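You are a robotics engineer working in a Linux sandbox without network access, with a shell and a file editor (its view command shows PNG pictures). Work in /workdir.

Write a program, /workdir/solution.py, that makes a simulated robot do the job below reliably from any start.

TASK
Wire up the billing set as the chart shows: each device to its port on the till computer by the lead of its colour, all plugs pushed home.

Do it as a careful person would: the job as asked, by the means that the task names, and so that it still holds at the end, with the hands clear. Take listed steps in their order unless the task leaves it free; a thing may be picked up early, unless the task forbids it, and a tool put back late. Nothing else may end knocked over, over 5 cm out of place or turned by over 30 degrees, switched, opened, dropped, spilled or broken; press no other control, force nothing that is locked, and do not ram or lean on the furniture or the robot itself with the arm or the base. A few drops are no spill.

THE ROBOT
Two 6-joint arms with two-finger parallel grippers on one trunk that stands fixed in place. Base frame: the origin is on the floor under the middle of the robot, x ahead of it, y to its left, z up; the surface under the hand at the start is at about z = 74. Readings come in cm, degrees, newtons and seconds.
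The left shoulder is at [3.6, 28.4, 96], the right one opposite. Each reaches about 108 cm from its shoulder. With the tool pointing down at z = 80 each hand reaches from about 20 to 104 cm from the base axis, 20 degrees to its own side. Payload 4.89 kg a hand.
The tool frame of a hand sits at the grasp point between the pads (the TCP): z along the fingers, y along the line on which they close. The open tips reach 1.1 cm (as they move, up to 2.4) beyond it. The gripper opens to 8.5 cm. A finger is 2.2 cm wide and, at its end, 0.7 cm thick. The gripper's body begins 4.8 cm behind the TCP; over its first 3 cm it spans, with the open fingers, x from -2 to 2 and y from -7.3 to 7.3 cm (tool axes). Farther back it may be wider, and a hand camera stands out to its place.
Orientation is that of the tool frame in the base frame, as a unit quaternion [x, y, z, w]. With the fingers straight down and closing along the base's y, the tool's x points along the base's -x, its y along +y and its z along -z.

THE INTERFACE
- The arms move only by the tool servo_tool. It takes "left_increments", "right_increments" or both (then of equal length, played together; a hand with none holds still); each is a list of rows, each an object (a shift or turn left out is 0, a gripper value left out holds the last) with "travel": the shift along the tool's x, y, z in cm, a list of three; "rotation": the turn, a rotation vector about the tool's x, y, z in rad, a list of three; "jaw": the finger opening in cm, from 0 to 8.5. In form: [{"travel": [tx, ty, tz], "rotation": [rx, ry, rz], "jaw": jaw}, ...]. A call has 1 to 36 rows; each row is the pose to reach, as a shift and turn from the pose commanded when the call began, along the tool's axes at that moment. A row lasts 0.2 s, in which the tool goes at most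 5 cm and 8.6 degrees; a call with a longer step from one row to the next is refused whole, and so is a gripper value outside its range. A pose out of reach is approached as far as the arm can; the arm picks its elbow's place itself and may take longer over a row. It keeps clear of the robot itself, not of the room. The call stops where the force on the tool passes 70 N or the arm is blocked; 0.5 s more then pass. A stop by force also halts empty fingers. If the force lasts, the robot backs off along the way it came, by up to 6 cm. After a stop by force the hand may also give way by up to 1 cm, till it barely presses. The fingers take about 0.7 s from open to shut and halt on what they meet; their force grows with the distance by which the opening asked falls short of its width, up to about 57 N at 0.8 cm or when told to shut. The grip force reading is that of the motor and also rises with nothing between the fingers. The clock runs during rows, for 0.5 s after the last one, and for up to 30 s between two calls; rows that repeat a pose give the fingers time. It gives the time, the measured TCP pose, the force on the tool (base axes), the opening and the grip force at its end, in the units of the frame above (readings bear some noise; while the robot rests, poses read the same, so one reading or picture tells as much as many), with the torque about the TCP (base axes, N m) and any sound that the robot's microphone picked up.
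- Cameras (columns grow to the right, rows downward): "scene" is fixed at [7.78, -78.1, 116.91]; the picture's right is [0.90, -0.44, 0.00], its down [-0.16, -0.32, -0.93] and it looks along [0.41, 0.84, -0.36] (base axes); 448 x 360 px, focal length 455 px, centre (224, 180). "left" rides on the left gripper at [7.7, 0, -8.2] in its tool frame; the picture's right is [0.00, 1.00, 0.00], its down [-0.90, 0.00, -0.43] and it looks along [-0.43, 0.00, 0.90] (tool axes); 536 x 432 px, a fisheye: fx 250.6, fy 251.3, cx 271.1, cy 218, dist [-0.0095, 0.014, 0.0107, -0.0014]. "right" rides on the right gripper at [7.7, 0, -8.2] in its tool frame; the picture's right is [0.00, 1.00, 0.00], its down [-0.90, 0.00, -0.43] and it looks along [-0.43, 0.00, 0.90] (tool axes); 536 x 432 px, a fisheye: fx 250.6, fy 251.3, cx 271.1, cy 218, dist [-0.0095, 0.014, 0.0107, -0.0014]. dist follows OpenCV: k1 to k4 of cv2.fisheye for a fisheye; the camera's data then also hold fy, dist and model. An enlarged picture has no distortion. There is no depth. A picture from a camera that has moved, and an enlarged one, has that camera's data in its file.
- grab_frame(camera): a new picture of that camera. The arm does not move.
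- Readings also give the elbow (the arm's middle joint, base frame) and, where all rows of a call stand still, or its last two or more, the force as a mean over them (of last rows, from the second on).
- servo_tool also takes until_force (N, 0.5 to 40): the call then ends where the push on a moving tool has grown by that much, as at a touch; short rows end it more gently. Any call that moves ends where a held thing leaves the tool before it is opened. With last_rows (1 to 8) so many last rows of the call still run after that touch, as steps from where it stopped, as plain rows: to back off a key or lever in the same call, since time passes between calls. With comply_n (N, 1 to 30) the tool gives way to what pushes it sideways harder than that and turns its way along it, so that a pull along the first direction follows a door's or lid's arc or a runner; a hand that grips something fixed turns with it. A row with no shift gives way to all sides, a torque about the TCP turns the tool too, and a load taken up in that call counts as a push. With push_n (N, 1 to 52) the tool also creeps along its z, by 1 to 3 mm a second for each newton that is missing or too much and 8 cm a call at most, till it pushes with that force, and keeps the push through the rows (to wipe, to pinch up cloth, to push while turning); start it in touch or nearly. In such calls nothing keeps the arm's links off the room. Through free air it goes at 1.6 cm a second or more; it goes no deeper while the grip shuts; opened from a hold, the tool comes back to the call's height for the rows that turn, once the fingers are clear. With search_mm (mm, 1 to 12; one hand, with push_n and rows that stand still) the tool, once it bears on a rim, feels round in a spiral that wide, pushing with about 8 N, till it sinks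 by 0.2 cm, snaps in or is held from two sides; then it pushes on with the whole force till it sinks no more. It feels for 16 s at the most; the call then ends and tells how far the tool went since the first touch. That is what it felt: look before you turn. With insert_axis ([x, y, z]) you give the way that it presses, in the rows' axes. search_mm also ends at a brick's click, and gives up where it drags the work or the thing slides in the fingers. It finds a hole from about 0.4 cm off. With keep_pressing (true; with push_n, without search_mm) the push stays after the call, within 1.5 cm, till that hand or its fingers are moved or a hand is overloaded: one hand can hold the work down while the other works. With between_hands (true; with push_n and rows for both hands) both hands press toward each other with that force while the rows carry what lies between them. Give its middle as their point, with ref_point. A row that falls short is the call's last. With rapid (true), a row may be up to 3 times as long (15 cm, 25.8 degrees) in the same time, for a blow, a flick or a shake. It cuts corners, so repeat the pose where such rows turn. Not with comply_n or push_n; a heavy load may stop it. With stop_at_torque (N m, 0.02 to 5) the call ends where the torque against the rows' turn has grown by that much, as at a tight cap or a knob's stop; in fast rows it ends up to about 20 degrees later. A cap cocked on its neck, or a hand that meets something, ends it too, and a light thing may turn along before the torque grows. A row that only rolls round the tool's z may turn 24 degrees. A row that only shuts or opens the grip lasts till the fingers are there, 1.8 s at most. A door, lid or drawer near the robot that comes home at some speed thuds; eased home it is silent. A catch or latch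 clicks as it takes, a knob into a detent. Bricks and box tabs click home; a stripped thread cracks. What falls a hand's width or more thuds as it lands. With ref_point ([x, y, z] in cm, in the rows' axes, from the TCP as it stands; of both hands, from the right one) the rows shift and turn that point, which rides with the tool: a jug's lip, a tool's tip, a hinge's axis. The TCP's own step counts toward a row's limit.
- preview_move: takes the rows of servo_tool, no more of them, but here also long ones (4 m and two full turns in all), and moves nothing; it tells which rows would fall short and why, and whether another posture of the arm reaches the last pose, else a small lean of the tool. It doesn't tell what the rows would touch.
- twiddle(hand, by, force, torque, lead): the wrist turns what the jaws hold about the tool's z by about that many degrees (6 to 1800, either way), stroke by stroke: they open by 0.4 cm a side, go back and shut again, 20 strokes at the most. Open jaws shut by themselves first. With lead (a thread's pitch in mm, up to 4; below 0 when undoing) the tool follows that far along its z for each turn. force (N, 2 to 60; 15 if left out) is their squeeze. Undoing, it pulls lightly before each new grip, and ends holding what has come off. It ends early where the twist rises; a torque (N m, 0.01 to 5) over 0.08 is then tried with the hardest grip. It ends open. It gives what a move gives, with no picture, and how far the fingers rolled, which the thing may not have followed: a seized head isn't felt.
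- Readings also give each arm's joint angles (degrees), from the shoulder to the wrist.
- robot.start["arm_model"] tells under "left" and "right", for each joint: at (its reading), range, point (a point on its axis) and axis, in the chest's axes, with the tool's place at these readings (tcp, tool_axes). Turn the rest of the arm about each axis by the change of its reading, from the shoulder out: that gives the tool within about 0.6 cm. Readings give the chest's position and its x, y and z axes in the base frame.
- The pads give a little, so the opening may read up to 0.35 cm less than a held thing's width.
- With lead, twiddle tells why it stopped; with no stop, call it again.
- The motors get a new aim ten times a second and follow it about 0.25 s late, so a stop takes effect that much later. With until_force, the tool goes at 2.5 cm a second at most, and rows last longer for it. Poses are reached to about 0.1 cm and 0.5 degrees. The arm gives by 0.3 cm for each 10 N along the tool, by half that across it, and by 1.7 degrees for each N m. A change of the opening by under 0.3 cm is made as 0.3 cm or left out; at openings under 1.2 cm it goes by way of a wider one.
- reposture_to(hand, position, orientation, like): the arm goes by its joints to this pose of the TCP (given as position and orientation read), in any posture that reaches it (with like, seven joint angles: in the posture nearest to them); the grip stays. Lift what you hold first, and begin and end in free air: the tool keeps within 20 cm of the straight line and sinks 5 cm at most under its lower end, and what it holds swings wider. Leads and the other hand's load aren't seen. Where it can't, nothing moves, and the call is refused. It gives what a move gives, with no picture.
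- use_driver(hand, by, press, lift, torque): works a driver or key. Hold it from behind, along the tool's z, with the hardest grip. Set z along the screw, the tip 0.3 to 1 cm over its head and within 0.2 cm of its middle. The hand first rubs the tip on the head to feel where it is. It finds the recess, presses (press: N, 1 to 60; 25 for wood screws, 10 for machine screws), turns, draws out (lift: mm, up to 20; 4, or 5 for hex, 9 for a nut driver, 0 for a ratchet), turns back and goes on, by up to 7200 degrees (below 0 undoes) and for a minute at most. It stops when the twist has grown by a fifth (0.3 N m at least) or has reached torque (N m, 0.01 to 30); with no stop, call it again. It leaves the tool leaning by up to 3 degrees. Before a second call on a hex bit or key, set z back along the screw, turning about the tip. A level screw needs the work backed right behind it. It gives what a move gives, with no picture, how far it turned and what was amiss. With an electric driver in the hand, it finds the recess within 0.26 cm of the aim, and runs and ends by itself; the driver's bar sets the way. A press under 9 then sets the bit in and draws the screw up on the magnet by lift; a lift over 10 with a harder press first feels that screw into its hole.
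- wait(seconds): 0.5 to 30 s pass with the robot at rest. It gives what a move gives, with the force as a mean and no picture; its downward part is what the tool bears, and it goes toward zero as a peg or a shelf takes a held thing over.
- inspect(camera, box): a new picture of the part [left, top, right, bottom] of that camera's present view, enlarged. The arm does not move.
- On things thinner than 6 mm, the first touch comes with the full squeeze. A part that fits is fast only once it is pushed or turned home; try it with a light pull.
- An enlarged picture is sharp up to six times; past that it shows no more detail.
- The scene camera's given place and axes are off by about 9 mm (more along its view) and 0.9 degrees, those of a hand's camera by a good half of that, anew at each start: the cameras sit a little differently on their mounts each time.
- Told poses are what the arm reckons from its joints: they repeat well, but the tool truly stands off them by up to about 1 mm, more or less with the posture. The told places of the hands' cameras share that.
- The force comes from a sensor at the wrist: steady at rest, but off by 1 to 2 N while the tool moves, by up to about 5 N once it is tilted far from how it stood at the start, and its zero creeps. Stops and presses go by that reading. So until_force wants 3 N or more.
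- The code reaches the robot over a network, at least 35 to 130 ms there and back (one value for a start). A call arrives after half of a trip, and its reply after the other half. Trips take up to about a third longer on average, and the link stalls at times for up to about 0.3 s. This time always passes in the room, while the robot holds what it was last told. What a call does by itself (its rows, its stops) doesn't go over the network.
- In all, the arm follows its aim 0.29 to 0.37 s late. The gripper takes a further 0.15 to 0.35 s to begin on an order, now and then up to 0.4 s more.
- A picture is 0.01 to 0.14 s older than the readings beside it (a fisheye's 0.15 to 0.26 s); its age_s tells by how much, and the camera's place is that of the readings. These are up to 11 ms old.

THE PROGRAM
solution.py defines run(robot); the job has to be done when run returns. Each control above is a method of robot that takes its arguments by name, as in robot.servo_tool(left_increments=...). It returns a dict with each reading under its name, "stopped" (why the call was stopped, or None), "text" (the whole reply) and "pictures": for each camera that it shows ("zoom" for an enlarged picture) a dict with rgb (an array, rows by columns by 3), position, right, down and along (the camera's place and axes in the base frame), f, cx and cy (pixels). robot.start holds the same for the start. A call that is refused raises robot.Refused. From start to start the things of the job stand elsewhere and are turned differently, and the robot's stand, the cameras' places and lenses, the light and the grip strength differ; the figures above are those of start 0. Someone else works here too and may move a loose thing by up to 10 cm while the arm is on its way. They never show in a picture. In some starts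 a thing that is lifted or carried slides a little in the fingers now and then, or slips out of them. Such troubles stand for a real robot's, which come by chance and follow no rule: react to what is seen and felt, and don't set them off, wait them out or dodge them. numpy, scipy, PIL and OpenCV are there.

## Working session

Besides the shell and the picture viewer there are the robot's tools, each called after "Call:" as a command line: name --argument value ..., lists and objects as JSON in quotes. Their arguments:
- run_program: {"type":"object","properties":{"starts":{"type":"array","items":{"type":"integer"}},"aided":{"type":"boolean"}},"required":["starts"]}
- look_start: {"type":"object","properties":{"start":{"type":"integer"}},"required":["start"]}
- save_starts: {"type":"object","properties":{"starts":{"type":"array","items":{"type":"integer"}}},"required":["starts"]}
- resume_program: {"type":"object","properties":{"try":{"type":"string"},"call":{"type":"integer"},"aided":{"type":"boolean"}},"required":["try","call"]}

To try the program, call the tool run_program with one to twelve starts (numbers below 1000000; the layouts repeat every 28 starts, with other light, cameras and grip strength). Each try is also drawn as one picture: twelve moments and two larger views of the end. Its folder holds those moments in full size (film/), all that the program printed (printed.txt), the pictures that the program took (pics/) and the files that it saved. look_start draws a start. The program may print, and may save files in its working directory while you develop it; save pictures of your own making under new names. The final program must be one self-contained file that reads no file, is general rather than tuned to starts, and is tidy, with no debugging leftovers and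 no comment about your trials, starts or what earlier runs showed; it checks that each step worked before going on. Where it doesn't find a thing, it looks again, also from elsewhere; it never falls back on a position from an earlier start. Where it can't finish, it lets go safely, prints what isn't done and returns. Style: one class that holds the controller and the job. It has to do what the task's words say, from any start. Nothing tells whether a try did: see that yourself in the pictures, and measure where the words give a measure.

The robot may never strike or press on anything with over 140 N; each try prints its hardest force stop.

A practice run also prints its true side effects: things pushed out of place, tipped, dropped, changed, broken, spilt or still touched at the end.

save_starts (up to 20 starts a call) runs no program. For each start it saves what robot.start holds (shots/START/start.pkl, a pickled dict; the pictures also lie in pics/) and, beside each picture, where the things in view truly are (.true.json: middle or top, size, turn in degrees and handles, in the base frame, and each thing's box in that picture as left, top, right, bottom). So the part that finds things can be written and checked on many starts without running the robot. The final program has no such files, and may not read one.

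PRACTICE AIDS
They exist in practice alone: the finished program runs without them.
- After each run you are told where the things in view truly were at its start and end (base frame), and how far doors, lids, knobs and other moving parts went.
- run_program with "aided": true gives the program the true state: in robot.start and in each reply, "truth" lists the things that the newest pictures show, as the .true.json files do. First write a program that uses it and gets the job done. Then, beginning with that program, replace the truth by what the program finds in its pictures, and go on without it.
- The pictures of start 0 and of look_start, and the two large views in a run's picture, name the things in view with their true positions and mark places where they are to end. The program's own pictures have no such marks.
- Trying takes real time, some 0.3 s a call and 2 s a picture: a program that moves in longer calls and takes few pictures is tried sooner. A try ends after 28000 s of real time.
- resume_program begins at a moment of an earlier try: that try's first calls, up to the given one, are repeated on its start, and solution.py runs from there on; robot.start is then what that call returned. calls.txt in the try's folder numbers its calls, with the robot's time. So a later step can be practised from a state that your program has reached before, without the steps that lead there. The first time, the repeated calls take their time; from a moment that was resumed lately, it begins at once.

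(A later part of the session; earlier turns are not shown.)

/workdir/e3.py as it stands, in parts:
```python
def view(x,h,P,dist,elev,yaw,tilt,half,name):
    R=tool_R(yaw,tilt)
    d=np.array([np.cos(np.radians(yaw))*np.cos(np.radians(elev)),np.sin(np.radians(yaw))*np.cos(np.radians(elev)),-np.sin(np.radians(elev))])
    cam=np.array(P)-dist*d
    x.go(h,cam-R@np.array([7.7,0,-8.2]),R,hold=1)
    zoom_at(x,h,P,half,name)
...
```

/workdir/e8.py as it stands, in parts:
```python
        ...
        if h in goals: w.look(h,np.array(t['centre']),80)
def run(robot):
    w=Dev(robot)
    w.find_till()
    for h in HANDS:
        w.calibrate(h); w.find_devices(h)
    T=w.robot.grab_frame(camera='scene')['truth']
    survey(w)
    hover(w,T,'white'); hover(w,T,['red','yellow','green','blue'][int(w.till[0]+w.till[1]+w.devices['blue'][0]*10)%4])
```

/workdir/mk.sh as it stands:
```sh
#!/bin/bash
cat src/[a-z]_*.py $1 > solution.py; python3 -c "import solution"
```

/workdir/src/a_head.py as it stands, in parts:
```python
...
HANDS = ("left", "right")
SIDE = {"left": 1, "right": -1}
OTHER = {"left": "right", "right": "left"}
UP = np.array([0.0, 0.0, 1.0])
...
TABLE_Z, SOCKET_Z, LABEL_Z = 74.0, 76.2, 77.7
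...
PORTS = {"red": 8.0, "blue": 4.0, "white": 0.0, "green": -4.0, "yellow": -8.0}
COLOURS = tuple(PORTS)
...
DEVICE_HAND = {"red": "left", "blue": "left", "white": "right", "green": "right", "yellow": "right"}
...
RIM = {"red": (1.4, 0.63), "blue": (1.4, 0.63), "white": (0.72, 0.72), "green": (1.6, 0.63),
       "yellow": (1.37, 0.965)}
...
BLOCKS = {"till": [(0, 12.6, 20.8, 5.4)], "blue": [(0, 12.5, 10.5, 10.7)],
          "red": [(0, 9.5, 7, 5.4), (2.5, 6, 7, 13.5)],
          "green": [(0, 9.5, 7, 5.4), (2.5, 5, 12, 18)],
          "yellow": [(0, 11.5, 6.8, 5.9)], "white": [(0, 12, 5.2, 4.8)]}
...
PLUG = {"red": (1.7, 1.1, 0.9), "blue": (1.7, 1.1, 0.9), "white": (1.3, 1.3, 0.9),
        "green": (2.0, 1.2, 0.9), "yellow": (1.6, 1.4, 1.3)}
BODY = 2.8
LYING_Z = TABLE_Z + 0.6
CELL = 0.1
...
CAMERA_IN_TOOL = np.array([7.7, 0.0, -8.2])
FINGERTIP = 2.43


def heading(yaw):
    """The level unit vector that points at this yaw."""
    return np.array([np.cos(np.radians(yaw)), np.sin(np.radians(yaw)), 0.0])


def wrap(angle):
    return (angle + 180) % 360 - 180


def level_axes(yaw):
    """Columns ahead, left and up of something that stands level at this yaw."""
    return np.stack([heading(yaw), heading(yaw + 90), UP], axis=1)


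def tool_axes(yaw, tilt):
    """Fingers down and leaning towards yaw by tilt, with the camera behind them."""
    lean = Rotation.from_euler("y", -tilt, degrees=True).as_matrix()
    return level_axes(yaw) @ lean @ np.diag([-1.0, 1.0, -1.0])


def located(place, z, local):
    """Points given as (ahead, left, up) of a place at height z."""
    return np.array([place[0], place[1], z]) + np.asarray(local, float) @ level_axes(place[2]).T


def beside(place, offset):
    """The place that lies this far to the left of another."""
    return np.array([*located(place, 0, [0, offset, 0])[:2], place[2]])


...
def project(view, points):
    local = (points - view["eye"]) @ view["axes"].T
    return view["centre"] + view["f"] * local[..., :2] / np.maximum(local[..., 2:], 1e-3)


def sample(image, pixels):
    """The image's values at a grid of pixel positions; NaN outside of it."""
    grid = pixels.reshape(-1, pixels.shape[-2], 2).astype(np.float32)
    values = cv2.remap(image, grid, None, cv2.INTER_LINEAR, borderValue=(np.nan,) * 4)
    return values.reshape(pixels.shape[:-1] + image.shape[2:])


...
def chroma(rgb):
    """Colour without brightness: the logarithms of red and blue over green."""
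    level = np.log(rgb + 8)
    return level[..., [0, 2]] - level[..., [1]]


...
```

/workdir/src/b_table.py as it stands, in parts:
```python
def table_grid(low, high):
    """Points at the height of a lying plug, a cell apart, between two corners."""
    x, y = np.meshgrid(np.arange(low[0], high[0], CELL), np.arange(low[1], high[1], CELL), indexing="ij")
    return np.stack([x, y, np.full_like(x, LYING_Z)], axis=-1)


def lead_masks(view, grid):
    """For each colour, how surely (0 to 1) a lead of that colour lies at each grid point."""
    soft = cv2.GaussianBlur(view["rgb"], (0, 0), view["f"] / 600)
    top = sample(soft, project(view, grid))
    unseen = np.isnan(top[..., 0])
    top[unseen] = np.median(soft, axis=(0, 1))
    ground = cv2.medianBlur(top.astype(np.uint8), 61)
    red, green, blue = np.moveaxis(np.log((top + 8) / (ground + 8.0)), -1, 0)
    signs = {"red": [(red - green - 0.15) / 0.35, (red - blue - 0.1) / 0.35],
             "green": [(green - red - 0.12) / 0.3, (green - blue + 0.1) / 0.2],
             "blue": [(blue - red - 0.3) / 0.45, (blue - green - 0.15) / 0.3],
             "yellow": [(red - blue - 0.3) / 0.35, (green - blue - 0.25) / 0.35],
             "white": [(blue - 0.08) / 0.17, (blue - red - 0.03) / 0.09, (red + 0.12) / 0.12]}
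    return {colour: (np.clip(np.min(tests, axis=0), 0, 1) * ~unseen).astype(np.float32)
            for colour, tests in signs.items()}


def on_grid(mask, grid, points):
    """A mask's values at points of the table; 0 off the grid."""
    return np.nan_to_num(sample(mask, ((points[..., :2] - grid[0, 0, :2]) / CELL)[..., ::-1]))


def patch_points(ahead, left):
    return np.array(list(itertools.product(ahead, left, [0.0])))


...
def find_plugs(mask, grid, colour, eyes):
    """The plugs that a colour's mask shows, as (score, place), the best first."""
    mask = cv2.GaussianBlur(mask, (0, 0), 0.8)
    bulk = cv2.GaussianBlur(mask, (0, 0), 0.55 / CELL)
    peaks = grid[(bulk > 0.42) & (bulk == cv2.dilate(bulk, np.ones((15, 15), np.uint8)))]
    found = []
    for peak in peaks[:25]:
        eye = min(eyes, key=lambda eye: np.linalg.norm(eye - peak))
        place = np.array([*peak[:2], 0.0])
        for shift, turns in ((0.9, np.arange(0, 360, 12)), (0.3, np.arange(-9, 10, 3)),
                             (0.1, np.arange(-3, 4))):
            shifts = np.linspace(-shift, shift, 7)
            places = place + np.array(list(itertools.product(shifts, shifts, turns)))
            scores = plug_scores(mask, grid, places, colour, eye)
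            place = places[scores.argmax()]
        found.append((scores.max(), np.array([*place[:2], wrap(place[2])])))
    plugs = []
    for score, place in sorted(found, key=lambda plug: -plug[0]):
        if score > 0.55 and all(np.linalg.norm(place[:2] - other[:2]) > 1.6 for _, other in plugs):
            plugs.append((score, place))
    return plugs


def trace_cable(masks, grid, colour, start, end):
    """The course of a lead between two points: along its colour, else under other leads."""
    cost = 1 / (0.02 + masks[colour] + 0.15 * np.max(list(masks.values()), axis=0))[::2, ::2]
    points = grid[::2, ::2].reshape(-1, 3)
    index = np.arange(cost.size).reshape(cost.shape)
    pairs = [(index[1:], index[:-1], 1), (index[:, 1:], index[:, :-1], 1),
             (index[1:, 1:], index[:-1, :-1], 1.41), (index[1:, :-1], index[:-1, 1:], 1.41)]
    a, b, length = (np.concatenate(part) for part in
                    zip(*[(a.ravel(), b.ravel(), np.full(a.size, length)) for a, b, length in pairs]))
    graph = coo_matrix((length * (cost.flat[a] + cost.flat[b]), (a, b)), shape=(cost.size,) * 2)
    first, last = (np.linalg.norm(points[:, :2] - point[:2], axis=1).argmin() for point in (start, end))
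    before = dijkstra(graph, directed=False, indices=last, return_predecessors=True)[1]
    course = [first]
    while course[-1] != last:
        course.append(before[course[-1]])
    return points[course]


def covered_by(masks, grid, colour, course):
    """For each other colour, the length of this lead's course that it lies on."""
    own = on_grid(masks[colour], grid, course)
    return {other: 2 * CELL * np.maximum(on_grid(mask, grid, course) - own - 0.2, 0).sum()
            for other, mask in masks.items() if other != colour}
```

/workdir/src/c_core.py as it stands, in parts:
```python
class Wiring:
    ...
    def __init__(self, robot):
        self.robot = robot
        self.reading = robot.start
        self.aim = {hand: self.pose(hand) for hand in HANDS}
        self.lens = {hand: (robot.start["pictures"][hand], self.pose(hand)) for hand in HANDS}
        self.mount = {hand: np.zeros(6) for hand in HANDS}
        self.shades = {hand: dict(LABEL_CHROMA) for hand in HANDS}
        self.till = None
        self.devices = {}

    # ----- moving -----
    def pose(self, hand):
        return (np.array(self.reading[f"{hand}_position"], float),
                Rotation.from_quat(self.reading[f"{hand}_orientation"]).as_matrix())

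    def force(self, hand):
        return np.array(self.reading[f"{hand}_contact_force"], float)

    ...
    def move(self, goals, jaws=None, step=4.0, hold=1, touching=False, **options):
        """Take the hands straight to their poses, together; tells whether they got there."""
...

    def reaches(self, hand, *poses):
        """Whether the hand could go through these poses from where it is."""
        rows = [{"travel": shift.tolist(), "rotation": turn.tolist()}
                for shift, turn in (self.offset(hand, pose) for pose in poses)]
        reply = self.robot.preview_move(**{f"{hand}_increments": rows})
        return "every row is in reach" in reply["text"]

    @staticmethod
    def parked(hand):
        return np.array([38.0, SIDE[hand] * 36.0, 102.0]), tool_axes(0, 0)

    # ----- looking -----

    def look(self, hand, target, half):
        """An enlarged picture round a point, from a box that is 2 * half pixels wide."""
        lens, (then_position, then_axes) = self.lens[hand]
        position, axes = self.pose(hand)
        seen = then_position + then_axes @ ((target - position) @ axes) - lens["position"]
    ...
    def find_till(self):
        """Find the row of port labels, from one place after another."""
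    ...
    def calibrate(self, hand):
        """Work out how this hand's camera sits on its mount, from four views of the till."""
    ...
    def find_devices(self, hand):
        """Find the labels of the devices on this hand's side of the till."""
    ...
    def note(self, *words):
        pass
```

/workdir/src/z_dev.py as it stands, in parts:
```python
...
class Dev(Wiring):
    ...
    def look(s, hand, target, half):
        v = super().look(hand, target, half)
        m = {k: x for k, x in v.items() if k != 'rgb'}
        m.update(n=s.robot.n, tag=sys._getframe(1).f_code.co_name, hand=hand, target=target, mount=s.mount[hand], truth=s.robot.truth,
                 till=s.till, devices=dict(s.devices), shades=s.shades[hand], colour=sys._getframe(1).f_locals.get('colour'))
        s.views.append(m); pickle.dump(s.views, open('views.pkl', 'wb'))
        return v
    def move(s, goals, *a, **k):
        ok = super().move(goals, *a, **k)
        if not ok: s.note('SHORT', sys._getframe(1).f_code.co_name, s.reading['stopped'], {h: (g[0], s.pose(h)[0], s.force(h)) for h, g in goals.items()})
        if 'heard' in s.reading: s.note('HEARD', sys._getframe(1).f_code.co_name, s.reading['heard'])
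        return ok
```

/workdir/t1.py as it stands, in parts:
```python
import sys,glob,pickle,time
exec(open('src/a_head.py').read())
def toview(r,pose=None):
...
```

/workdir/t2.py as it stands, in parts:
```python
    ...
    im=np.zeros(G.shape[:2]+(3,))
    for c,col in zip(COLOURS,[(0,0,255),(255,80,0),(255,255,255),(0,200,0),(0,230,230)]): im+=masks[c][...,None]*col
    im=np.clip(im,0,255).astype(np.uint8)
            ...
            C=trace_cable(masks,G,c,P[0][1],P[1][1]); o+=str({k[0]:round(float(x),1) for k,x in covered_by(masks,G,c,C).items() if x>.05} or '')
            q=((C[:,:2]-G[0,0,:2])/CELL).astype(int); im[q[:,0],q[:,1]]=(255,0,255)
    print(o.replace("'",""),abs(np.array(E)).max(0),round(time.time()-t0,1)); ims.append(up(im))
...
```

View /workdir/view/a.png

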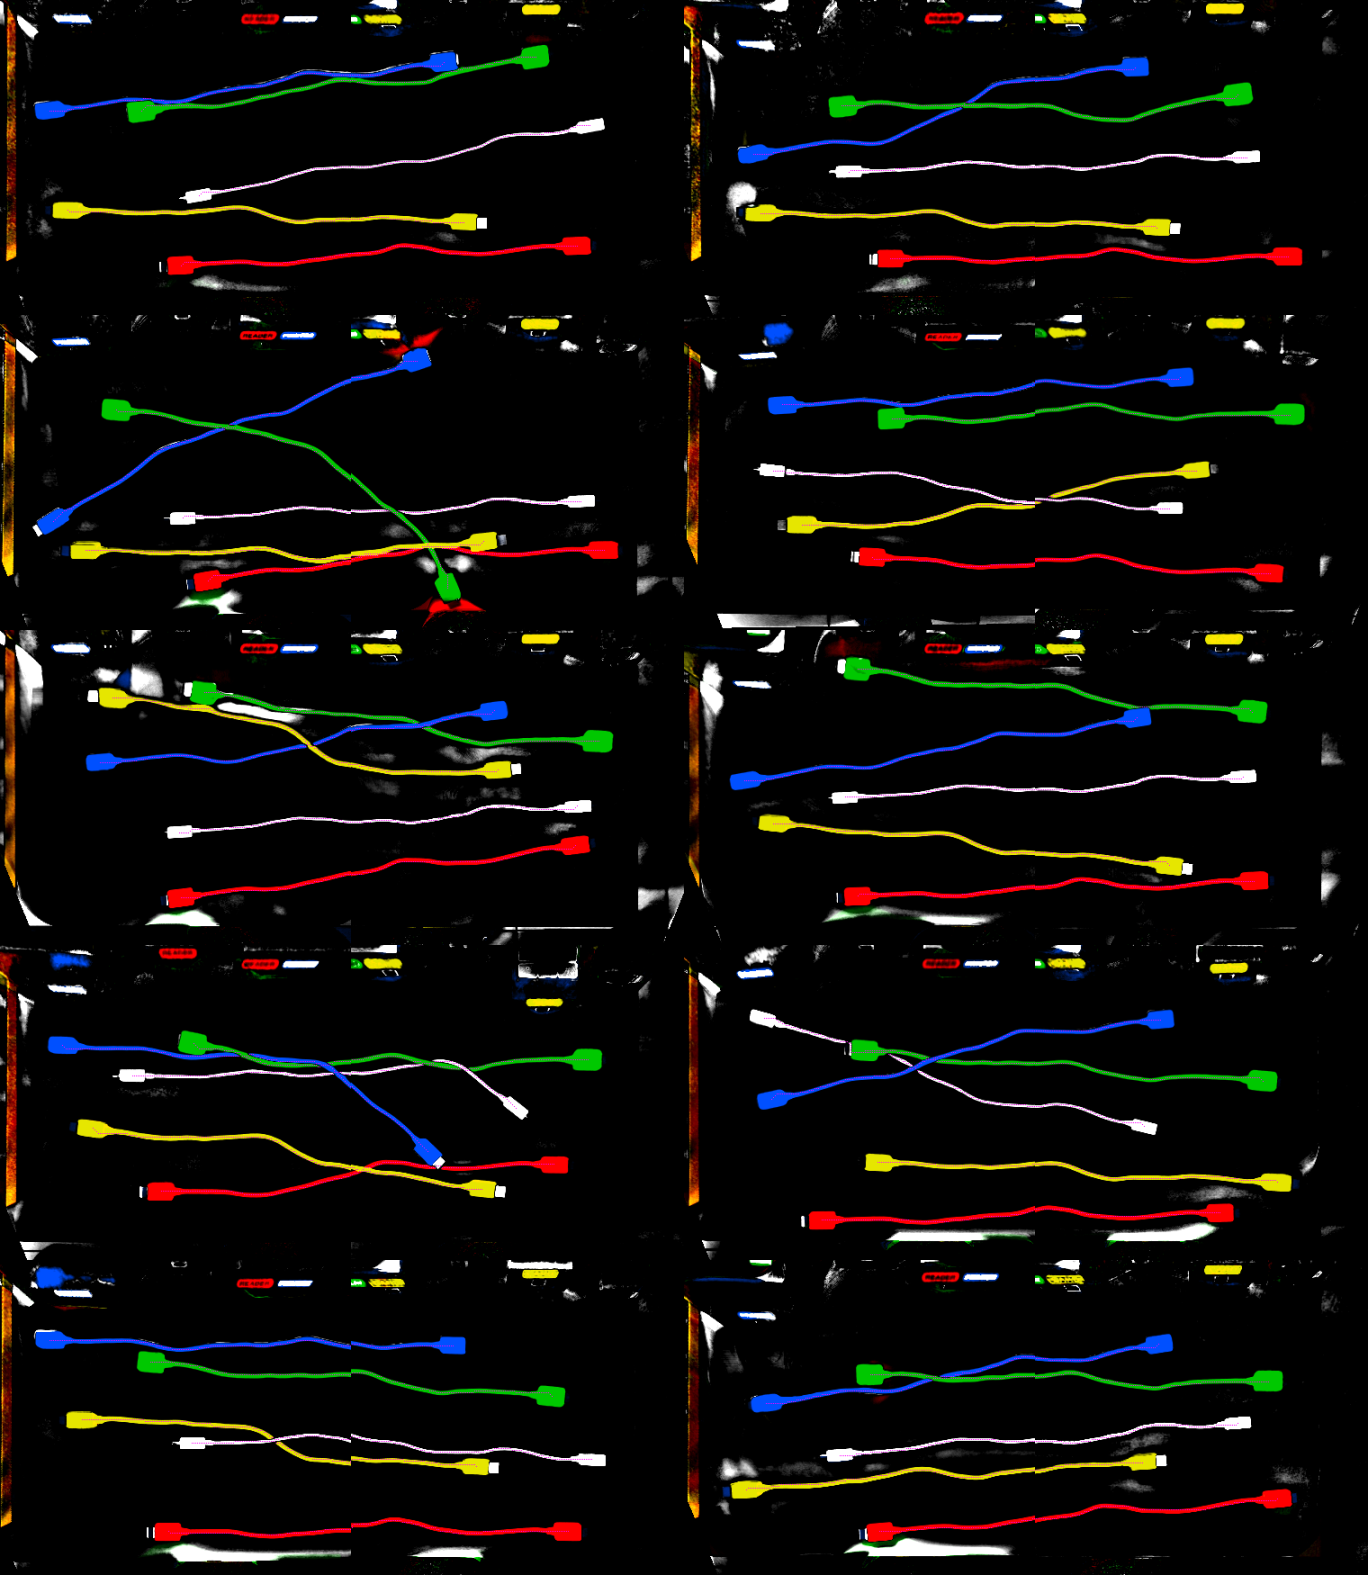

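```bash
cd /workdir; python3 - <<'E'
s=open('src/b_table.py').read()
a=s.index('def lead_masks'); b=s.index('def on_grid')
s=s[:a]+'''def bare_table(top):
    """What a picture of the table from above would show without the leads and devices."""
    bright, shade = top.sum(-1), chroma(top)
    usual = np.median(shade[bright >= np.median(bright)], axis=0)
    plain = (np.linalg.norm(shade - usual, axis=-1) < 0.25) & (bright > 0.25 * np.median(bright))
    plain = cv2.erode(plain.astype(np.float32), np.ones((3, 3), np.uint8))[..., None]
    spread = cv2.GaussianBlur(np.dstack([top * plain, plain]), (0, 0), 1 / CELL) + 1e-4
    filled = np.where(plain, top, spread[..., :3] / spread[..., 3:])
    return cv2.medianBlur(filled.astype(np.uint8), 45).astype(np.float32), spread[..., 3] > 0.03


def lead_masks(view, grid):
    """For each colour, how strongly a lead of that colour shows at each grid point (1 is sure)."""
    soft = cv2.GaussianBlur(view["rgb"], (0, 0), view["f"] / 700)
    top = np.nan_to_num(sample(soft, project(view, grid)))
    seen = top.any(-1)
    top[~seen] = np.median(top[seen], axis=0) if seen.any() else 0
    ground, near_table = bare_table(top)
    red, green, blue = np.moveaxis(np.log((top + 8) / (ground + 8)), -1, 0)
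    signs = {"red": [(red - green - 0.15) / 0.35, (red - blue - 0.1) / 0.35],
             "green": [(green - red - 0.12) / 0.3, (green - blue + 0.1) / 0.2],
             "blue": [(blue - red - 0.3) / 0.45, (blue - green - 0.15) / 0.3],
             "yellow": [(red - blue - 0.3) / 0.35, (green - blue - 0.25) / 0.35, (red - green + 0.2) / 0.08],
             "white": [(blue - 0.08) / 0.17, (blue - red - 0.03) / 0.09, (red + 0.12) / 0.12]}
    return {colour: np.maximum(np.min(tests, axis=0), 0) * (seen & near_table)
            for colour, tests in signs.items()}


'''+s[b:]
s=s.replace("mask = cv2.GaussianBlur(mask, (0, 0), 0.8)","mask = cv2.GaussianBlur(np.minimum(mask, 1), (0, 0), 0.8)")
s=s.replace("""    cost = 1 / (0.02 + masks[colour] + 0.15 * np.max(list(masks.values()), axis=0))[::2, ::2]
""","""    any_lead = np.minimum(np.max(list(masks.values()), axis=0), 1)
    cost = 1 / (0.02 + np.minimum(masks[colour], 2) + 0.15 * any_lead)[::2, ::2]
""")
a=s.index('def covered_by')
s=s[:a]+'''def covered_by(masks, grid, colour, course):
    """For each other colour, about the length of this lead's course that it lies on."""
    own = on_grid(masks[colour], grid, course)
    hidden = np.maximum(1 - own / (0.6 * np.median(own) + 1e-3), 0) * 2 * CELL
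    others = [other for other in masks if other != colour]
    shown = np.array([on_grid(masks[other], grid, course) for other in others])
    return {other: hidden[(shown.argmax(0) == k) & (shown[k] > 0.6)].sum() for k, other in enumerate(others)}
'''
s=s.replace("if score > 0.55 and","if score > 0.7 and")
open('src/b_table.py','w').write(s)
E
sed -i 's/im+=masks\[c\]\[...,None\]\*col/im+=np.minimum(masks[c]\/1.5,1)[...,None]*col/; s/; im\[q\[:,0\],q\[:,1\]\]=(255,0,255)//' t2.py; python3 t2.py
```

```text
_start2 r[1.28 1.28] b[1.25 1.24] w[1.21 1.2 ] g[1.28 1.28] y[1.27 1.25] [0.16 0.5  3.  ] 0.5
_start3 r[1.28 1.27] b[1.26 1.26]{g: 0.4} w[1.23 1.21] g[1.28 1.28] y[1.27 1.23 0.72] [0.2  0.32 6.  ] 0.6
_start4 r[1.29 1.28]{y: 2.2} b[1.27 1.25]{g: 0.4} w[1.23 1.22]{g: 0.8} g[1.28 1.27]{y: 0.4} y[1.28 1.21 0.7 ] [  0.25   0.28 180.  ] 0.6
_start5 r[1.28 1.27] b[1.26 1.26] w[1.19 1.17 0.75] g[1.29 1.27] y[1.27 1.26]{w: 0.8} [0.29 0.17 4.  ] 0.5
_start8 r[1.28 1.28] b[1.28 1.25]{y: 0.8} w[1.21 1.19] g[1.28 1.28]{b: 0.4} y[1.27 1.23] [0.1  0.22 2.  ] 0.5
start10 r[1.28 1.28] b[1.27 1.26] w[1.22 1.21] g[1.28 1.28]{b: 0.4} y[1.28 1.25] [0.22 0.26 2.  ] 0.5
start11 r[1.28 1.28]{w: 0.6, y: 0.5} b[1.25 1.24]{g: 1.0} w[1.21 1.16]{b: 0.6, g: 0.8} g[1.28 1.28]{b: 0.8, w: 0.8} y[1.27 1.26] [0.13 0.34 3.  ] 0.6
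start13 r[1.28 1.27] b[1.26 1.26] w[1.17 1.15]{b: 0.4, g: 4.2} g[1.28 1.28]{b: 0.8} y[1.28 1.27] [0.21 0.26 3.  ] 0.6
start15 r[1.28 1.28] b[1.25 1.24] w[1.22 1.19] g[1.29 1.28] y[1.27 1.25]{w: 0.4} [0.34 0.45 3.  ] 0.6
start22 r[1.28 1.28] b[1.28 1.26]{g: 0.6} w[1.23 1.22] g[1.29 1.29] y[1.27 1.23] [0.24 0.34 2.  ] 0.6
```

View /workdir/view/a.png

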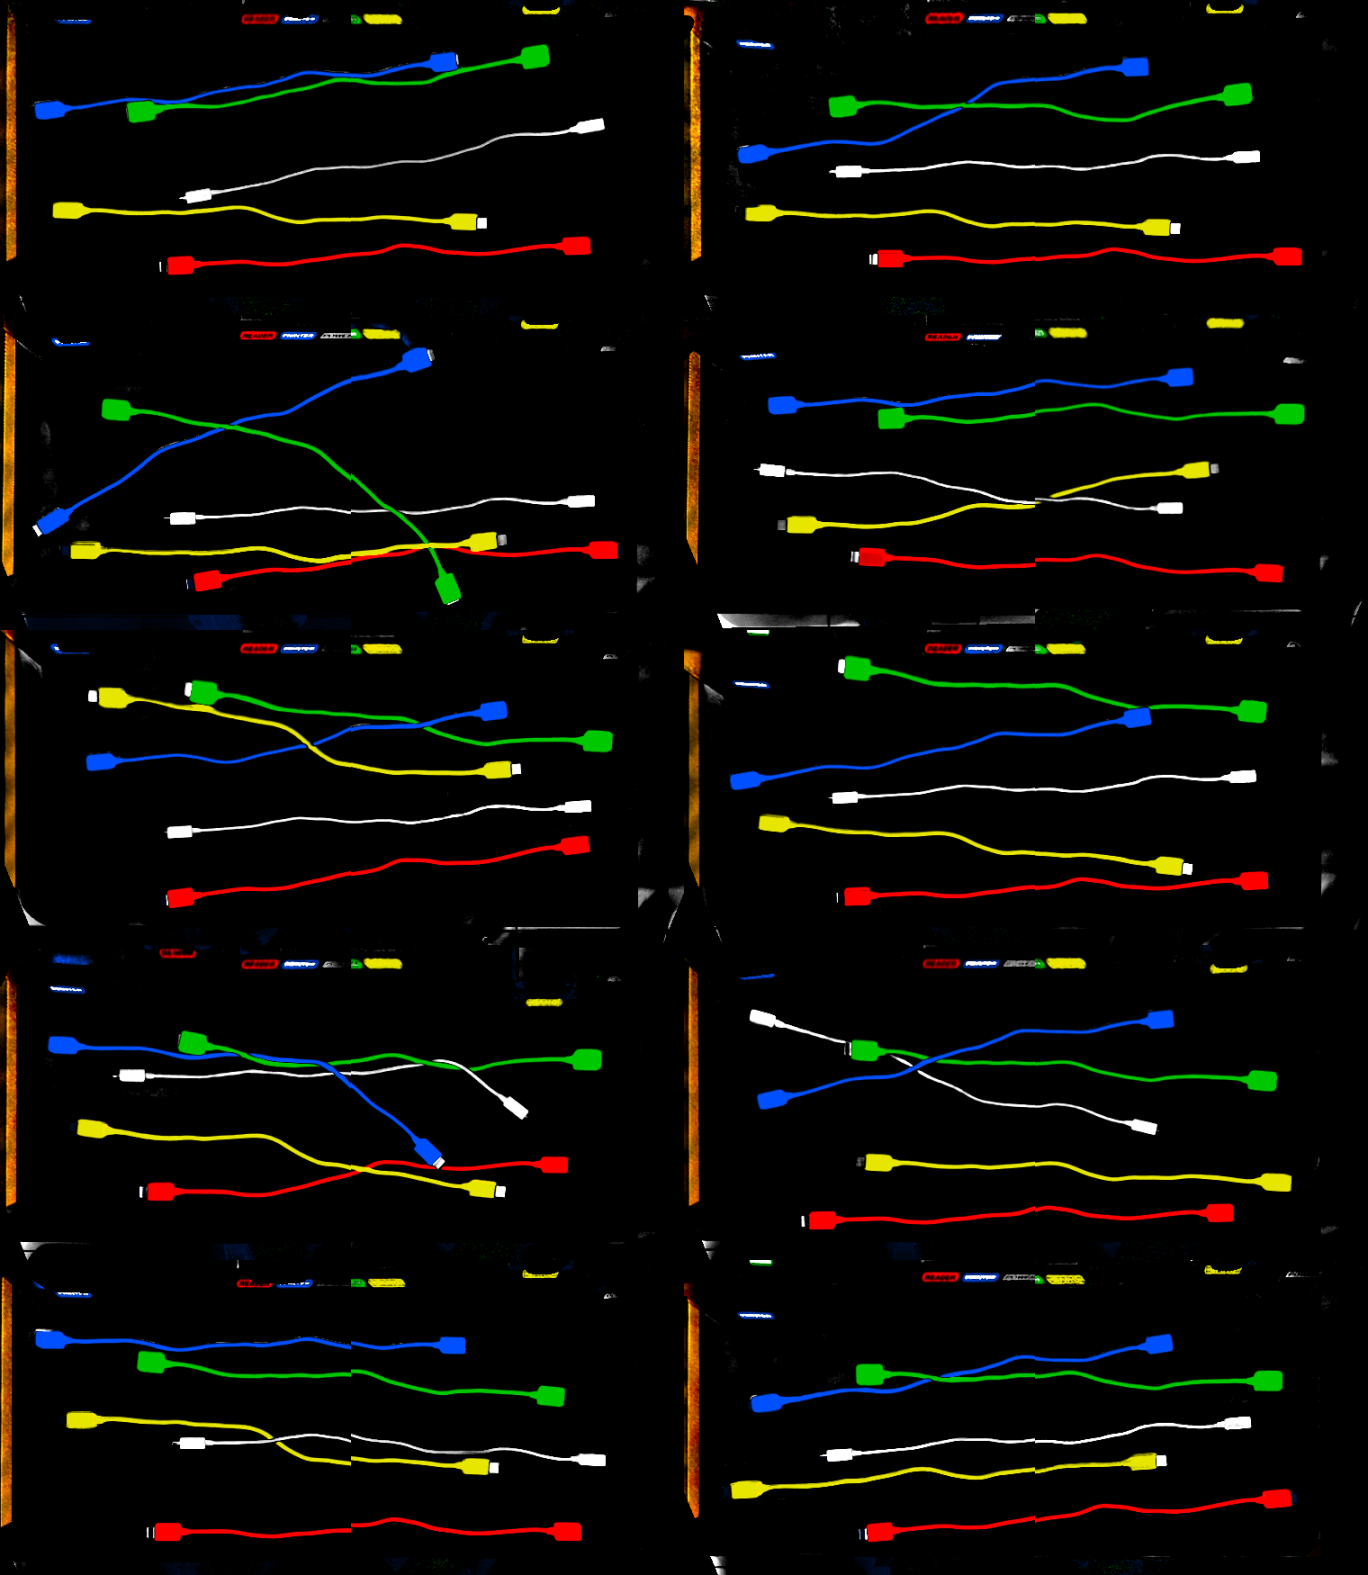

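```bash
cd /workdir; python3 - <<'E'
s=open('src/a_head.py').read()
s=s.replace("FINGERTIP = 2.43\n","FINGERTIP = 2.43\nTILT = 9.0\nARM_BASE = {hand: np.array([6.0, SIDE[hand] * 42.0]) for hand in HANDS}\n")
s=s.replace("BODY = 2.8\n","BODY, CABLE = 2.8, 0.4\nLEAD_SPAN = 44.0\n")
open('src/a_head.py','w').write(s)
E
cat > src/b_ugrip.py <<'E'


def grasp_pose(place, height, tilt=TILT):
    """The tool's pose that takes what lies at a place, with the fingertips at this height."""
    axes = tool_axes(place[2], tilt)
    return located(place, TABLE_Z + height, [-0.2, 0, 0]) - FINGERTIP * axes[:, 2], axes


def raised(pose, height):
    return pose[0] + UP * height, pose[1]


def hand_axes(tool):
    """The axes (ahead, left, up) of a plug that was taken as it lay flat."""
    return tool @ tool_axes(0, TILT).T


def plugging_pose(socket, grip, gap):
    """The tool's pose that holds a plug's body this far in front of a socket.

    A grip is the plug's (ahead, left, up, pitch) from the TCP, in the hand's axes.
    """
    axes = tool_axes(socket[2], TILT - grip[3])
    return located(socket, SOCKET_Z, [-BODY / 2 - gap, 0, 0]) - hand_axes(axes) @ grip[:3], axes


def gripper_points(opening):
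    """Points on the outside of the gripper and its camera, in tool axes."""
    rings = [(1.1, opening / 2 + 0.7, 0), (1.1, opening / 2 + 1.4, 3.0), (1.4, opening / 2 + 3.1, 3.8),
             (1.4, opening / 2 + 3.1, 5.8), (2.0, 6.5, 8.5), (3.8, 6.0, 11)]
    points = [(a * x, b * y, FINGERTIP - back) for x, y, back in rings
              for a in (-1, 0, 1) for b in (-1, 1)]
    return np.array(points + list(itertools.product((6, 10), (-3, 0, 3), (-6.5,))))


def clearance(points, blocks):
    """The least level distance from the points to any block that reaches up to them."""
    least = 20.0
    for place, (setback, depth, width, height) in blocks:
        local = (points - located(place, TABLE_Z, [setback + depth / 2, 0, 0])) @ level_axes(place[2])
        outside = abs(local[local[:, 2] < height + 0.3, :2]) - (depth / 2, width / 2)
        if len(outside):
            least = min(least, outside.max(1).min())
    return least


def crowding(masks, grid, colour, place, width):
    """The area (cm2) of other leads where the fingers would close on a place."""
    across = np.arange(-width / 2 - 1.4, width / 2 + 1.4, CELL)
    points = located(place, 0, patch_points(np.arange(-1.4, 1.0, CELL), across))
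    return sum((on_grid(mask, grid, points) > 0.8).sum() * CELL ** 2
               for other, mask in masks.items() if other != colour)


def find_cable(mask, grid, place):
    """The place of the cable that runs by a place, or None."""
    local = (grid[mask > 0.8] - located(place, LYING_Z, [0, 0, 0])) @ level_axes(place[2])
    local = local[(abs(local[:, 0]) < 1.5) & (abs(local[:, 1]) < 1.3)]
    if len(local) < 40:
        return None
    slope, left = np.polyfit(local[:, 0], local[:, 1], 1)
    return beside(place, left) + (0, 0, np.degrees(np.arctan(slope)))


def rim_points(colour, grow):
    """Points round a socket's rim, grown by so much, as (ahead, left, up)."""
    w, h = np.divide(RIM[colour], 2)
    if colour == "white":
        angles = np.linspace(0, 2 * np.pi, 24, endpoint=False)
        return (w + grow) * np.stack([0 * angles, np.cos(angles), np.sin(angles)], axis=-1)
    run = np.linspace(-0.8, 0.8, 6)
    half = np.array([(0, t * w, h + grow) for t in run] + [(0, w + grow, t * h) for t in run])
    return np.concatenate([half, -half])


def find_rim(view, place, colour, reach):
    """The score (up to 1) and place of the best thin, bright rim of a socket near a place."""
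    pixels_per_cm = view["f"] / np.linalg.norm(located(place, SOCKET_Z, [0, 0, 0]) - view["eye"])
    for blur, span, count in ((0.03, reach, int(reach / 0.03) | 1), (0.015, 0.08, 17)):
        light = np.log(cv2.GaussianBlur(view["rgb"].min(-1), (0, 0), blur * pixels_per_cm) + 10)
        steps = np.linspace(-span, span, count)
        shifts = patch_points(steps, steps)[:, None]
        inner, line, outer = (
            sample(light, project(view, located(place, SOCKET_Z, shifts + rim_points(colour, grow))))
            for grow in (-0.13, 0, 0.13))
        ridge = np.nan_to_num(line - np.maximum(inner, outer))
        scores = (np.tanh(ridge / 0.2) + 0.1 * np.tanh(ridge)).mean(1) / 1.1
        place = np.array([*located(place, 0, shifts[scores.argmax(), 0])[:2], place[2]])
    return scores.max(), place
E
cat > src/d_job.py <<'E'

    # ----- the leads on the table -----

    def socket(self, colour, end):
        return beside(self.till, PORTS[colour]) if end == "till" else self.devices[colour]

    def open_ends(self, colour):
        return [end for end in ("device", "till") if (colour, end) not in self.filled]

    def blocks(self):
        """The housings, and the edge of the next work place on the left."""
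        places = {"till": self.till, **self.devices}
        return [(place, block) for name, place in places.items() for block in BLOCKS[name]] + [
            (beside(self.counter, 45), (-35, 50, 18, 14))]

    def survey(self, shift=(0, 0)):
        """Look down on the counter with both cameras; note where the plugs and cables lie."""
        spots = {hand: np.array([shift[0], shift[1] + SIDE[hand] * 17 - 3, 0]) for hand in HANDS}
        self.move({hand: (located(self.counter, 95, spot - (7.5, 0, 0)), tool_axes(0, 0))
                   for hand, spot in spots.items()}, dict.fromkeys(HANDS, 8.5), hold=2)
        views = [self.look(hand, located(self.counter, TABLE_Z, spot - (11, 0, 0)), 150)
                 for hand, spot in spots.items()]
        self.grid = grid = table_grid(self.counter[:2] - (31, 38), self.counter[:2] + (8, 34.5))
        left, right = (lead_masks(view, grid) for view in views)
        on_left = grid[..., 1] > self.counter[1] + shift[1] - 3
        self.masks = {colour: np.where(on_left, left[colour], right[colour]) for colour in COLOURS}
        self.plugs, self.courses = {}, {}
        for colour in COLOURS:
            seated = [located(self.socket(*key), LYING_Z, [-BODY / 2, 0, 0])
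                      for key in sorted(self.filled) if key[0] == colour]
            found = [place for score, place in
                     find_plugs(self.masks[colour], grid, colour, [view["eye"] for view in views])
                     if all(np.linalg.norm(place[:2] - point[:2]) > 2.5 for point in seated)
                     and clearance(located(place, LYING_Z, [[0, 0, 0]]), self.blocks()) > 0]
            self.plugs[colour] = sorted(found[:2 - len(seated)], key=lambda place: -place[1])
            ends = self.plugs[colour] + seated
            if len(ends) == 2:
                self.courses[colour] = trace_cable(self.masks, grid, colour, *ends)
        self.note("survey", {c[0]: [np.round(p, 1) for p in v] for c, v in self.plugs.items() if v})

    def can_take(self, hand, place, width, margin=0.0):
        """Whether the housings and the arm's own base leave room to take something at a place."""
        position, axes = grasp_pose(place, 0.35)
        wrist = position - 27 * axes[:, 2]
        bearing = np.degrees(np.arctan2(*(wrist[:2] - ARM_BASE[hand])[::-1]))
        return (np.linalg.norm(wrist[:2] - ARM_BASE[hand]) > 28.5 + 2 * margin
                and abs(wrap(place[2]) - bearing) < 160 and abs(wrap(place[2])) < 175
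                and clearance(position + gripper_points(width + 1.4) @ axes.T, self.blocks()) > 0.4 + margin)

    def hands_for(self, colour, places, margin=0.0):
        """Which hand takes which of a lead's loose plugs (the left one first); None if one can't."""
        width = PLUG[colour][0]
        if len(places) == 2 and places[0][1] - places[1][1] > 28:
            handles = dict(zip(HANDS, places))
            fits = all(self.can_take(hand, place, width, margin) for hand, place in handles.items())
            return handles if fits else None
        first = DEVICE_HAND[colour]
        for hand, place in zip((first, OTHER[first]) * len(places),
                               np.repeat(places[::SIDE[first]], 2, axis=0)):
            if self.can_take(hand, place, width, margin):
                return {hand: place}
        return None

    def in_way(self, colour, place):
        """How badly a plug at a place would lie under this lead once it is plugged in (0 to 2)."""
        sockets = np.array([self.socket(colour, end)[:2] for end in ("till", "device")])
        sockets[:, 0] = np.maximum(sockets[:, 0], self.till[0]) - 4
        around = np.linalg.norm(sockets - place[:2], axis=1).sum()
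        within = sockets[:, 1].min() - 4 < place[1] < sockets[:, 1].max() + 4
        return within * (np.clip((41 - around) / 4, 0, 1) + (place[0] > self.till[0] - 8))

    def trouble(self, colour):
        """How awkward it would be to wire this lead next."""
        places = self.plugs[colour]
        loose = [other for other in COLOURS if other != colour and self.open_ends(other)]
        covers = covered_by(self.masks, self.grid, colour, self.courses[colour])
        return (3 * sum(covers[other] > 0.25 for other in loose)
                + 2 * sum(self.in_way(colour, place) for other in loose for place in self.plugs[other])
                + sum(min(crowding(self.masks, self.grid, colour, place, PLUG[colour][0]), 2)
                      for place in places)
                + 1.0 * (self.hands_for(colour, places) is None)
                - 0.1 * (self.courses[colour][:, 0].mean() - self.till[0])
                + 1.5 * self.setbacks[colour] - 5 * (len(places) == 1))

    def plan_tug(self, colour):
        """Where to take a lead and where to draw it so that its plugs come free.

        Gives the hand, the place and width of what it takes, and the place to draw that to.
        """
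        course, plugs, width = self.courses[colour], self.plugs[colour], PLUG[colour][0]
        arc = np.r_[0, np.cumsum(np.linalg.norm(np.diff(course, axis=0), axis=1))]
        arc *= min(1, (LEAD_SPAN + 1) / arc[-1])
        handles = [(place, width, length) for place, length in zip(plugs, (0, arc[-1]))]
        for k in np.searchsorted(arc, np.arange(6, arc[-1] - 7, 2.0)):
            along = course[k - 6] - course[k + 6]
            yaw = np.degrees(np.arctan2(along[1], along[0]))
            handles += [(np.array([*course[k, :2], wrap(yaw + turn)]), CABLE, arc[k]) for turn in (0, 180)]
        best = (np.inf, None)
        for place, size, length in handles:
            hand = "left" if place[1] > 0 else "right"
            crowd = crowding(self.masks, self.grid, colour, place, size)
            if not self.can_take(hand, place, size) or (size == CABLE and crowd > 0.1):
                continue
            for way, distance in itertools.product(range(0, 360, 30), (4, 7, 10, 14, 18)):
                target = place + distance * heading(way)
                cost = distance + 4 * (size == CABLE) + 5 * crowd + 0.05 * abs(place[2])
                if cost > best[0]:
                    continue
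                ends = [drawn_along(end, place, target, slack) for end, slack in
                        zip([*plugs, course[-1]], (length, arc[-1] - length))]
                if len(plugs) == 1 and np.linalg.norm(ends.pop()[:2] - course[-1, :2]) > 0:
                    continue
                cost += sum(8 * crowding(self.masks, self.grid, colour, end, width) for end in ends)
                cost += 0.5 * sum(abs(np.linalg.norm(end[:2] - target[:2]) - slack)
                                  for end, slack in zip(ends, (length, arc[-1] - length)))
                ends.sort(key=lambda end: -end[1])
                if (cost < best[0] and all(map(self.on_counter, [target, *ends]))
                        and self.can_take(hand, target, size, 0.5) and self.hands_for(colour, ends, 1.5)):
                    best = (cost, (hand, place, size, target))
        return best[1]

    def on_counter(self, place):
        return -27 < place[0] - self.counter[0] < 0 and -31 < place[1] - self.counter[1] < 31

    # ----- handling -----

    def take(self, colour, handles, width):
        """Close the hands on a lead at {hand: place}, on its plugs or, if that thin, its cable."""
        cable = width == CABLE
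        tilt = 2.0 if cable else TILT
        goals = {hand: raised(grasp_pose(place, 0, tilt), 9) for hand, place in handles.items()}
        if not all(self.reaches(hand, pose, raised(pose, -9)) for hand, pose in goals.items()):
            return False
        idle = {hand: self.parked(hand) for hand in HANDS if hand not in handles}
        if not self.move({**goals, **idle}, dict.fromkeys(handles, width + 1.4), hold=2):
            return False
        places = {}
        for hand, place in handles.items():
            view = self.look(hand, located(place, LYING_Z, [0, 0, 0]), 85)
            grid = table_grid(place[:2] - 6, place[:2] + 6)
            masks = lead_masks(view, grid)
            found = ([find_cable(masks[colour], grid, place)] if cable else
                     [seen for _, seen in find_plugs(masks[colour], grid, colour, [view["eye"]])])
            found = [seen for seen in found if seen is not None and np.linalg.norm(seen[:2] - place[:2]) < 1.5
                     and abs(wrap(seen[2] - place[2])) < 25 and self.can_take(hand, seen, width, -0.3)]
            self.note("close", hand, colour, place, found)
            if not found:
                return False
            places[hand] = found[0]
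            crowded = crowding(masks, grid, colour, found[0], width) > 0.1
            goals[hand] = grasp_pose(found[0], 0.08 if cable else 0.6 if crowded else 0.33, tilt)
        self.move({hand: raised(pose, 2) for hand, pose in goals.items()}, hold=0)
        self.move(goals, step=0.5, until_force=10)
        if all(self.pose(hand)[0][2] < pose[0][2] + 0.25 for hand, pose in goals.items()):
            self.move({hand: self.aim[hand] for hand in goals}, dict.fromkeys(goals, 0.0), hold=3, touching=True)
        self.note("grasp", {hand: (self.width(hand), self.pose(hand)[0][2] - goals[hand][0][2] , goals[hand][0][2], self.force(hand)) for hand in goals})
        if any(abs(self.width(hand) - width) > 0.18 for hand in goals):
            self.release(dict.fromkeys(goals, width + 1.4))
            return False
        for hand, place in places.items():
            position, axes = self.pose(hand)
            centre = located(place, TABLE_Z + PLUG[colour][1] / 2, [0, 0, 0])
            self.grips[hand] = np.r_[(centre - position) @ hand_axes(axes) * (1, 0, 1), 0]
        return True

    def width(self, hand):
        return self.reading[f"{hand}_width"]

    def holds(self, hand, colour):
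        return hand in self.grips and abs(self.width(hand) - PLUG[colour][0]) < 0.25

    def release(self, openings):
        """Open the hands by so much and lift them off."""
        self.move({hand: self.aim[hand] for hand in openings}, openings, hold=2, touching=True)
        self.move({hand: raised(self.aim[hand], max(89 - self.aim[hand][0][2], 0)) for hand in openings},
                  step=2.5, hold=0)
        for hand in openings:
            self.grips.pop(hand, None)

    def tug(self, colour):
        """Draw a lead across the table to where its plugs can be taken."""
        plan = self.plan_tug(colour)
        self.note("tug", colour, plan)
        if plan is None or not self.take(colour, {plan[0]: plan[1]}, plan[2]):
            return
        hand, place, width, target = plan
        start = self.aim[hand]
        end = (start[0] + np.r_[(target - place)[:2], 0.3], start[1])
        self.move({hand: raised(start, 1.8)}, step=1, hold=0)
        self.move({hand: raised(end, 1.5)}, step=1.2, hold=0)
        self.move({hand: (np.r_[self.aim[hand][0][:2], end[0][2]], end[1])}, step=0.5, until_force=6)
        self.release({hand: width + 1.4})

    def carry(self, colour, hand):
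        """Lift the held lead clear of the others and bring this hand's plug before its socket."""
        held = list(self.grips)
        poses = {other: raised(self.aim[other], 4) for other in held}
        self.move(poses, step=1.5, hold=0)
        covers = covered_by(self.masks, self.grid, colour, self.courses[colour])
        loops = [self.courses[other] for other, length in covers.items()
                 if length > 0.15 and not self.open_ends(other) and other in self.courses]
        self.note("carry", colour, {k[0]: v for k, v in covers.items() if v > 0.1})
        if len(held) == 2:
            middle = np.mean([pose[0] for pose in poses.values()], axis=0)
            half = min(np.linalg.norm(poses["left"][0] - middle), LEAD_SPAN / 2 - 0.8)
            x = min([middle[0], self.till[0] - 10] + [loop[:, 0].min() - 4 for loop in loops])
            x = max(x, 26)
            y = np.clip(middle[1], 0.9 * (26 - x), 0.9 * (x - 26))
            for z in (middle[2] + 1, 90)[0 if loops else 1:]:
                self.move({other: (np.array([x, y + SIDE[other] * half, z]), tool_axes(SIDE[other] * 90, TILT))
                           for other in held}, step=2.5, hold=0)
        else:
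            self.move({hand: raised(self.aim[hand], 5)}, step=2.5, hold=0)

    def present(self, colour, end, hand):
        """Bring a hand's plug over the place before a socket, the other hand to its side."""
        socket = self.socket(colour, end)
        above = raised(plugging_pose(socket, self.grips[hand], 7), 10)
        other = OTHER[hand]
        aside = self.parked(other)
        if other in self.grips:
            aside = (np.array([self.till[0] - 9, socket[1] + SIDE[other] * 27, 89]), tool_axes(0, TILT))
        return self.move({hand: above, other: aside}, step=2.5, hold=0)

    def sight(self, colour, end, hand, gap, reach):
        """Hold the plug this far before its socket and see where both are."""
        socket = self.socket(colour, end)
        self.move({hand: plugging_pose(socket, self.grips[hand], gap)}, step=2.5, hold=2)
        view = self.look(hand, located(socket, SOCKET_Z, [-gap / 2 - 1.2, 0, 0.3]), 70)
        score, place = find_rim(view, socket, colour, reach)
        self.note("rim", colour, end, score, place - socket)
        if score < 0.3:
            return False
        self.set_socket(colour, end, place)
        return True

    def set_socket(self, colour, end, place):
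        if end == "till":
            self.till = beside(place, -PORTS[colour])
        else:
            self.devices[colour] = place

    def push(self, colour, end, hand, offset):
        """Push the plug in, step by step, till it snaps home; a light device may slide first."""
        socket, grip, tip = self.socket(colour, end), self.grips[hand], PLUG[colour][2]
        ahead = heading(socket[2])
        gap = tip + 0.5
        home, axes = plugging_pose(socket, grip, 0)
        home = home + level_axes(socket[2]) @ (0, *offset)
        self.move({hand: (home - gap * ahead, axes)}, step=1, hold=2)
        miss = home - gap * ahead - self.pose(hand)[0]
        home = self.aim[hand][0] + gap * ahead + miss
        rest, load, snapped = self.force(hand), 0.0, False
        trace = []
        while load < 50 and gap > -12 and not snapped and self.holds(hand, colour):
            gap -= 0.45 if load < 6 else 0.22
            moved = self.move({hand: (home - gap * ahead, axes)}, step=0.25, touching=True)
            load = (rest - self.force(hand)) @ ahead
            snapped = "snap" in self.reading["text"]
            trace.append(f"{(self.pose(hand)[0] - home) @ ahead:.2f}:{load:.0f}")
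            if not moved:
                break
        self.note("push", colour, end, snapped, miss, " ".join(trace), self.force(hand) - rest, self.pose(hand)[0] - home)
        if not snapped:
            self.move({hand: (home - (tip + 1) * ahead, axes)}, step=0.5, touching=True)
            return False
        slid = (self.pose(hand)[0] - home) @ ahead
        self.move({hand: (home + slid * ahead, axes)}, step=0.3, touching=True)
        self.set_socket(colour, end, socket + slid * ahead)
        return True

    def plug_in(self, colour, end, hand):
        """Put the plug that a hand holds into a socket, and let go of it there."""
        if not self.present(colour, end, hand):
            return False
        tip = PLUG[colour][2]
        for offset in ((0, 0), (0, 0), (0, 0.22), (0, -0.22)):
            if not self.holds(hand, colour):
                return False
            if not (self.sight(colour, end, hand, tip + 3.5, 1.5) and self.sight(colour, end, hand, tip + 1.3, 0.5)):
                continue
            if self.push(colour, end, hand, offset):
                self.look(hand, located(self.socket(colour, end), SOCKET_Z, [-1.2, 0, 0.3]), 70)
                self.filled.add((colour, end))
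                self.release({hand: PLUG[colour][0] + 1.0})
                return True
        return False

    def lay_down(self, colour):
        """Put whatever the hands still hold back on the table."""
        self.note("lay down", list(self.grips))
        held = list(self.grips)
        if held:
            self.move({hand: (self.aim[hand][0] - (8, 0, 0), self.aim[hand][1]) for hand in held})
            self.move({hand: (np.r_[self.aim[hand][0][:2], 77.3], self.aim[hand][1]) for hand in held}, until_force=6)
            self.release(dict.fromkeys(held, PLUG[colour][0] + 1.4))

    def wire(self, colour):
        """One go at a lead: free it, or take its loose plugs and put them in."""
        handles = self.hands_for(colour, self.plugs[colour])
        if handles is None:
            self.tug(colour)
            return False
        if not self.take(colour, handles, PLUG[colour][0]):
            return False
        first = DEVICE_HAND[colour] if len(handles) == 2 else next(iter(handles))
        self.carry(colour, first)
        for end, hand in zip(self.open_ends(colour), (first, OTHER[first])[:len(handles)]):
            if not (self.holds(hand, colour) and self.plug_in(colour, end, hand)):
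                self.lay_down(colour)
                return False
        return True

    def run(self):
        self.find_till()
        for hand in HANDS:
            self.calibrate(hand)
            self.find_devices(hand)
        self.counter = np.array([*self.till[:2], 0.0])
        for _ in range(12):
            if not any(map(self.open_ends, COLOURS)):
                break
            self.survey()
            ready = [colour for colour in self.courses if self.open_ends(colour) and colour in self.devices]
            self.note("trouble", {colour[0]: self.trouble(colour) for colour in ready})
            if not ready:
                break
            colour = min(ready, key=self.trouble)
            if not self.wire(colour):
                self.setbacks[colour] += 0.3
        self.survey()
        self.move({hand: self.parked(hand) for hand in HANDS})
        self.note("END", sorted(set(itertools.product(COLOURS, ("till", "device"))) - self.filled))
E
cat >> src/b_ugrip.py <<'E'


def drawn_along(end, start, target, length):
    """Where a lead's end comes to lie when a point this far along the lead is drawn to a target."""
    if length < 1:
        return np.array([*target[:2], end[2]])
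    for point in np.linspace(start[:2], target[:2], 6)[1:]:
        behind = end[:2] - point
        if np.linalg.norm(behind) > length:
            end = np.r_[point + behind * length / np.linalg.norm(behind), np.degrees(np.arctan2(*behind[::-1]))]
    return end
E
python3 - <<'E'
s=open('/workdir/src/c_core.py').read()
s=s.replace("""        self.till = None
        self.devices = {}
""","""        self.counter = np.zeros(3)
        self.till = None
        self.devices = {}
        self.grid, self.masks, self.plugs, self.courses = None, {}, {}, {}
        self.grips = {}
        self.filled = set()
        self.setbacks = dict.fromkeys(COLOURS, 0.0)
""")
s=s.replace("""    @staticmethod
    def parked(hand):
        return np.array([38.0, SIDE[hand] * 36.0, 102.0]), tool_axes(0, 0)""","""    def parked(self, hand):
        return np.array([38.0, self.till[1] + SIDE[hand] * 34, 102.0]), tool_axes(0, 0)""")
open('/workdir/src/c_core.py','w').write(s)
s=open('/workdir/src/z_dev.py').read()
s=s.replace("till=s.till,","till=s.till, counter=s.counter, filled=set(s.filled), grip=s.grips.get(hand), end=sys._getframe(1).f_locals.get('end'), width=s.width(hand),")
s=s.replace("if 'heard' in s.reading: s.note('HEARD', sys._getframe(1).f_code.co_name, s.reading['heard'])","if 'heard' in s.reading and 'snap' not in s.reading['text']: s.note('HEARD', sys._getframe(1).f_code.co_name, s.reading['heard'])")
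s+='''

def run(robot):
    Dev(robot).run()
'''
open('/workdir/src/z_dev.py','w').write(s)
E
./mk.sh
```

```text
(no output)
```

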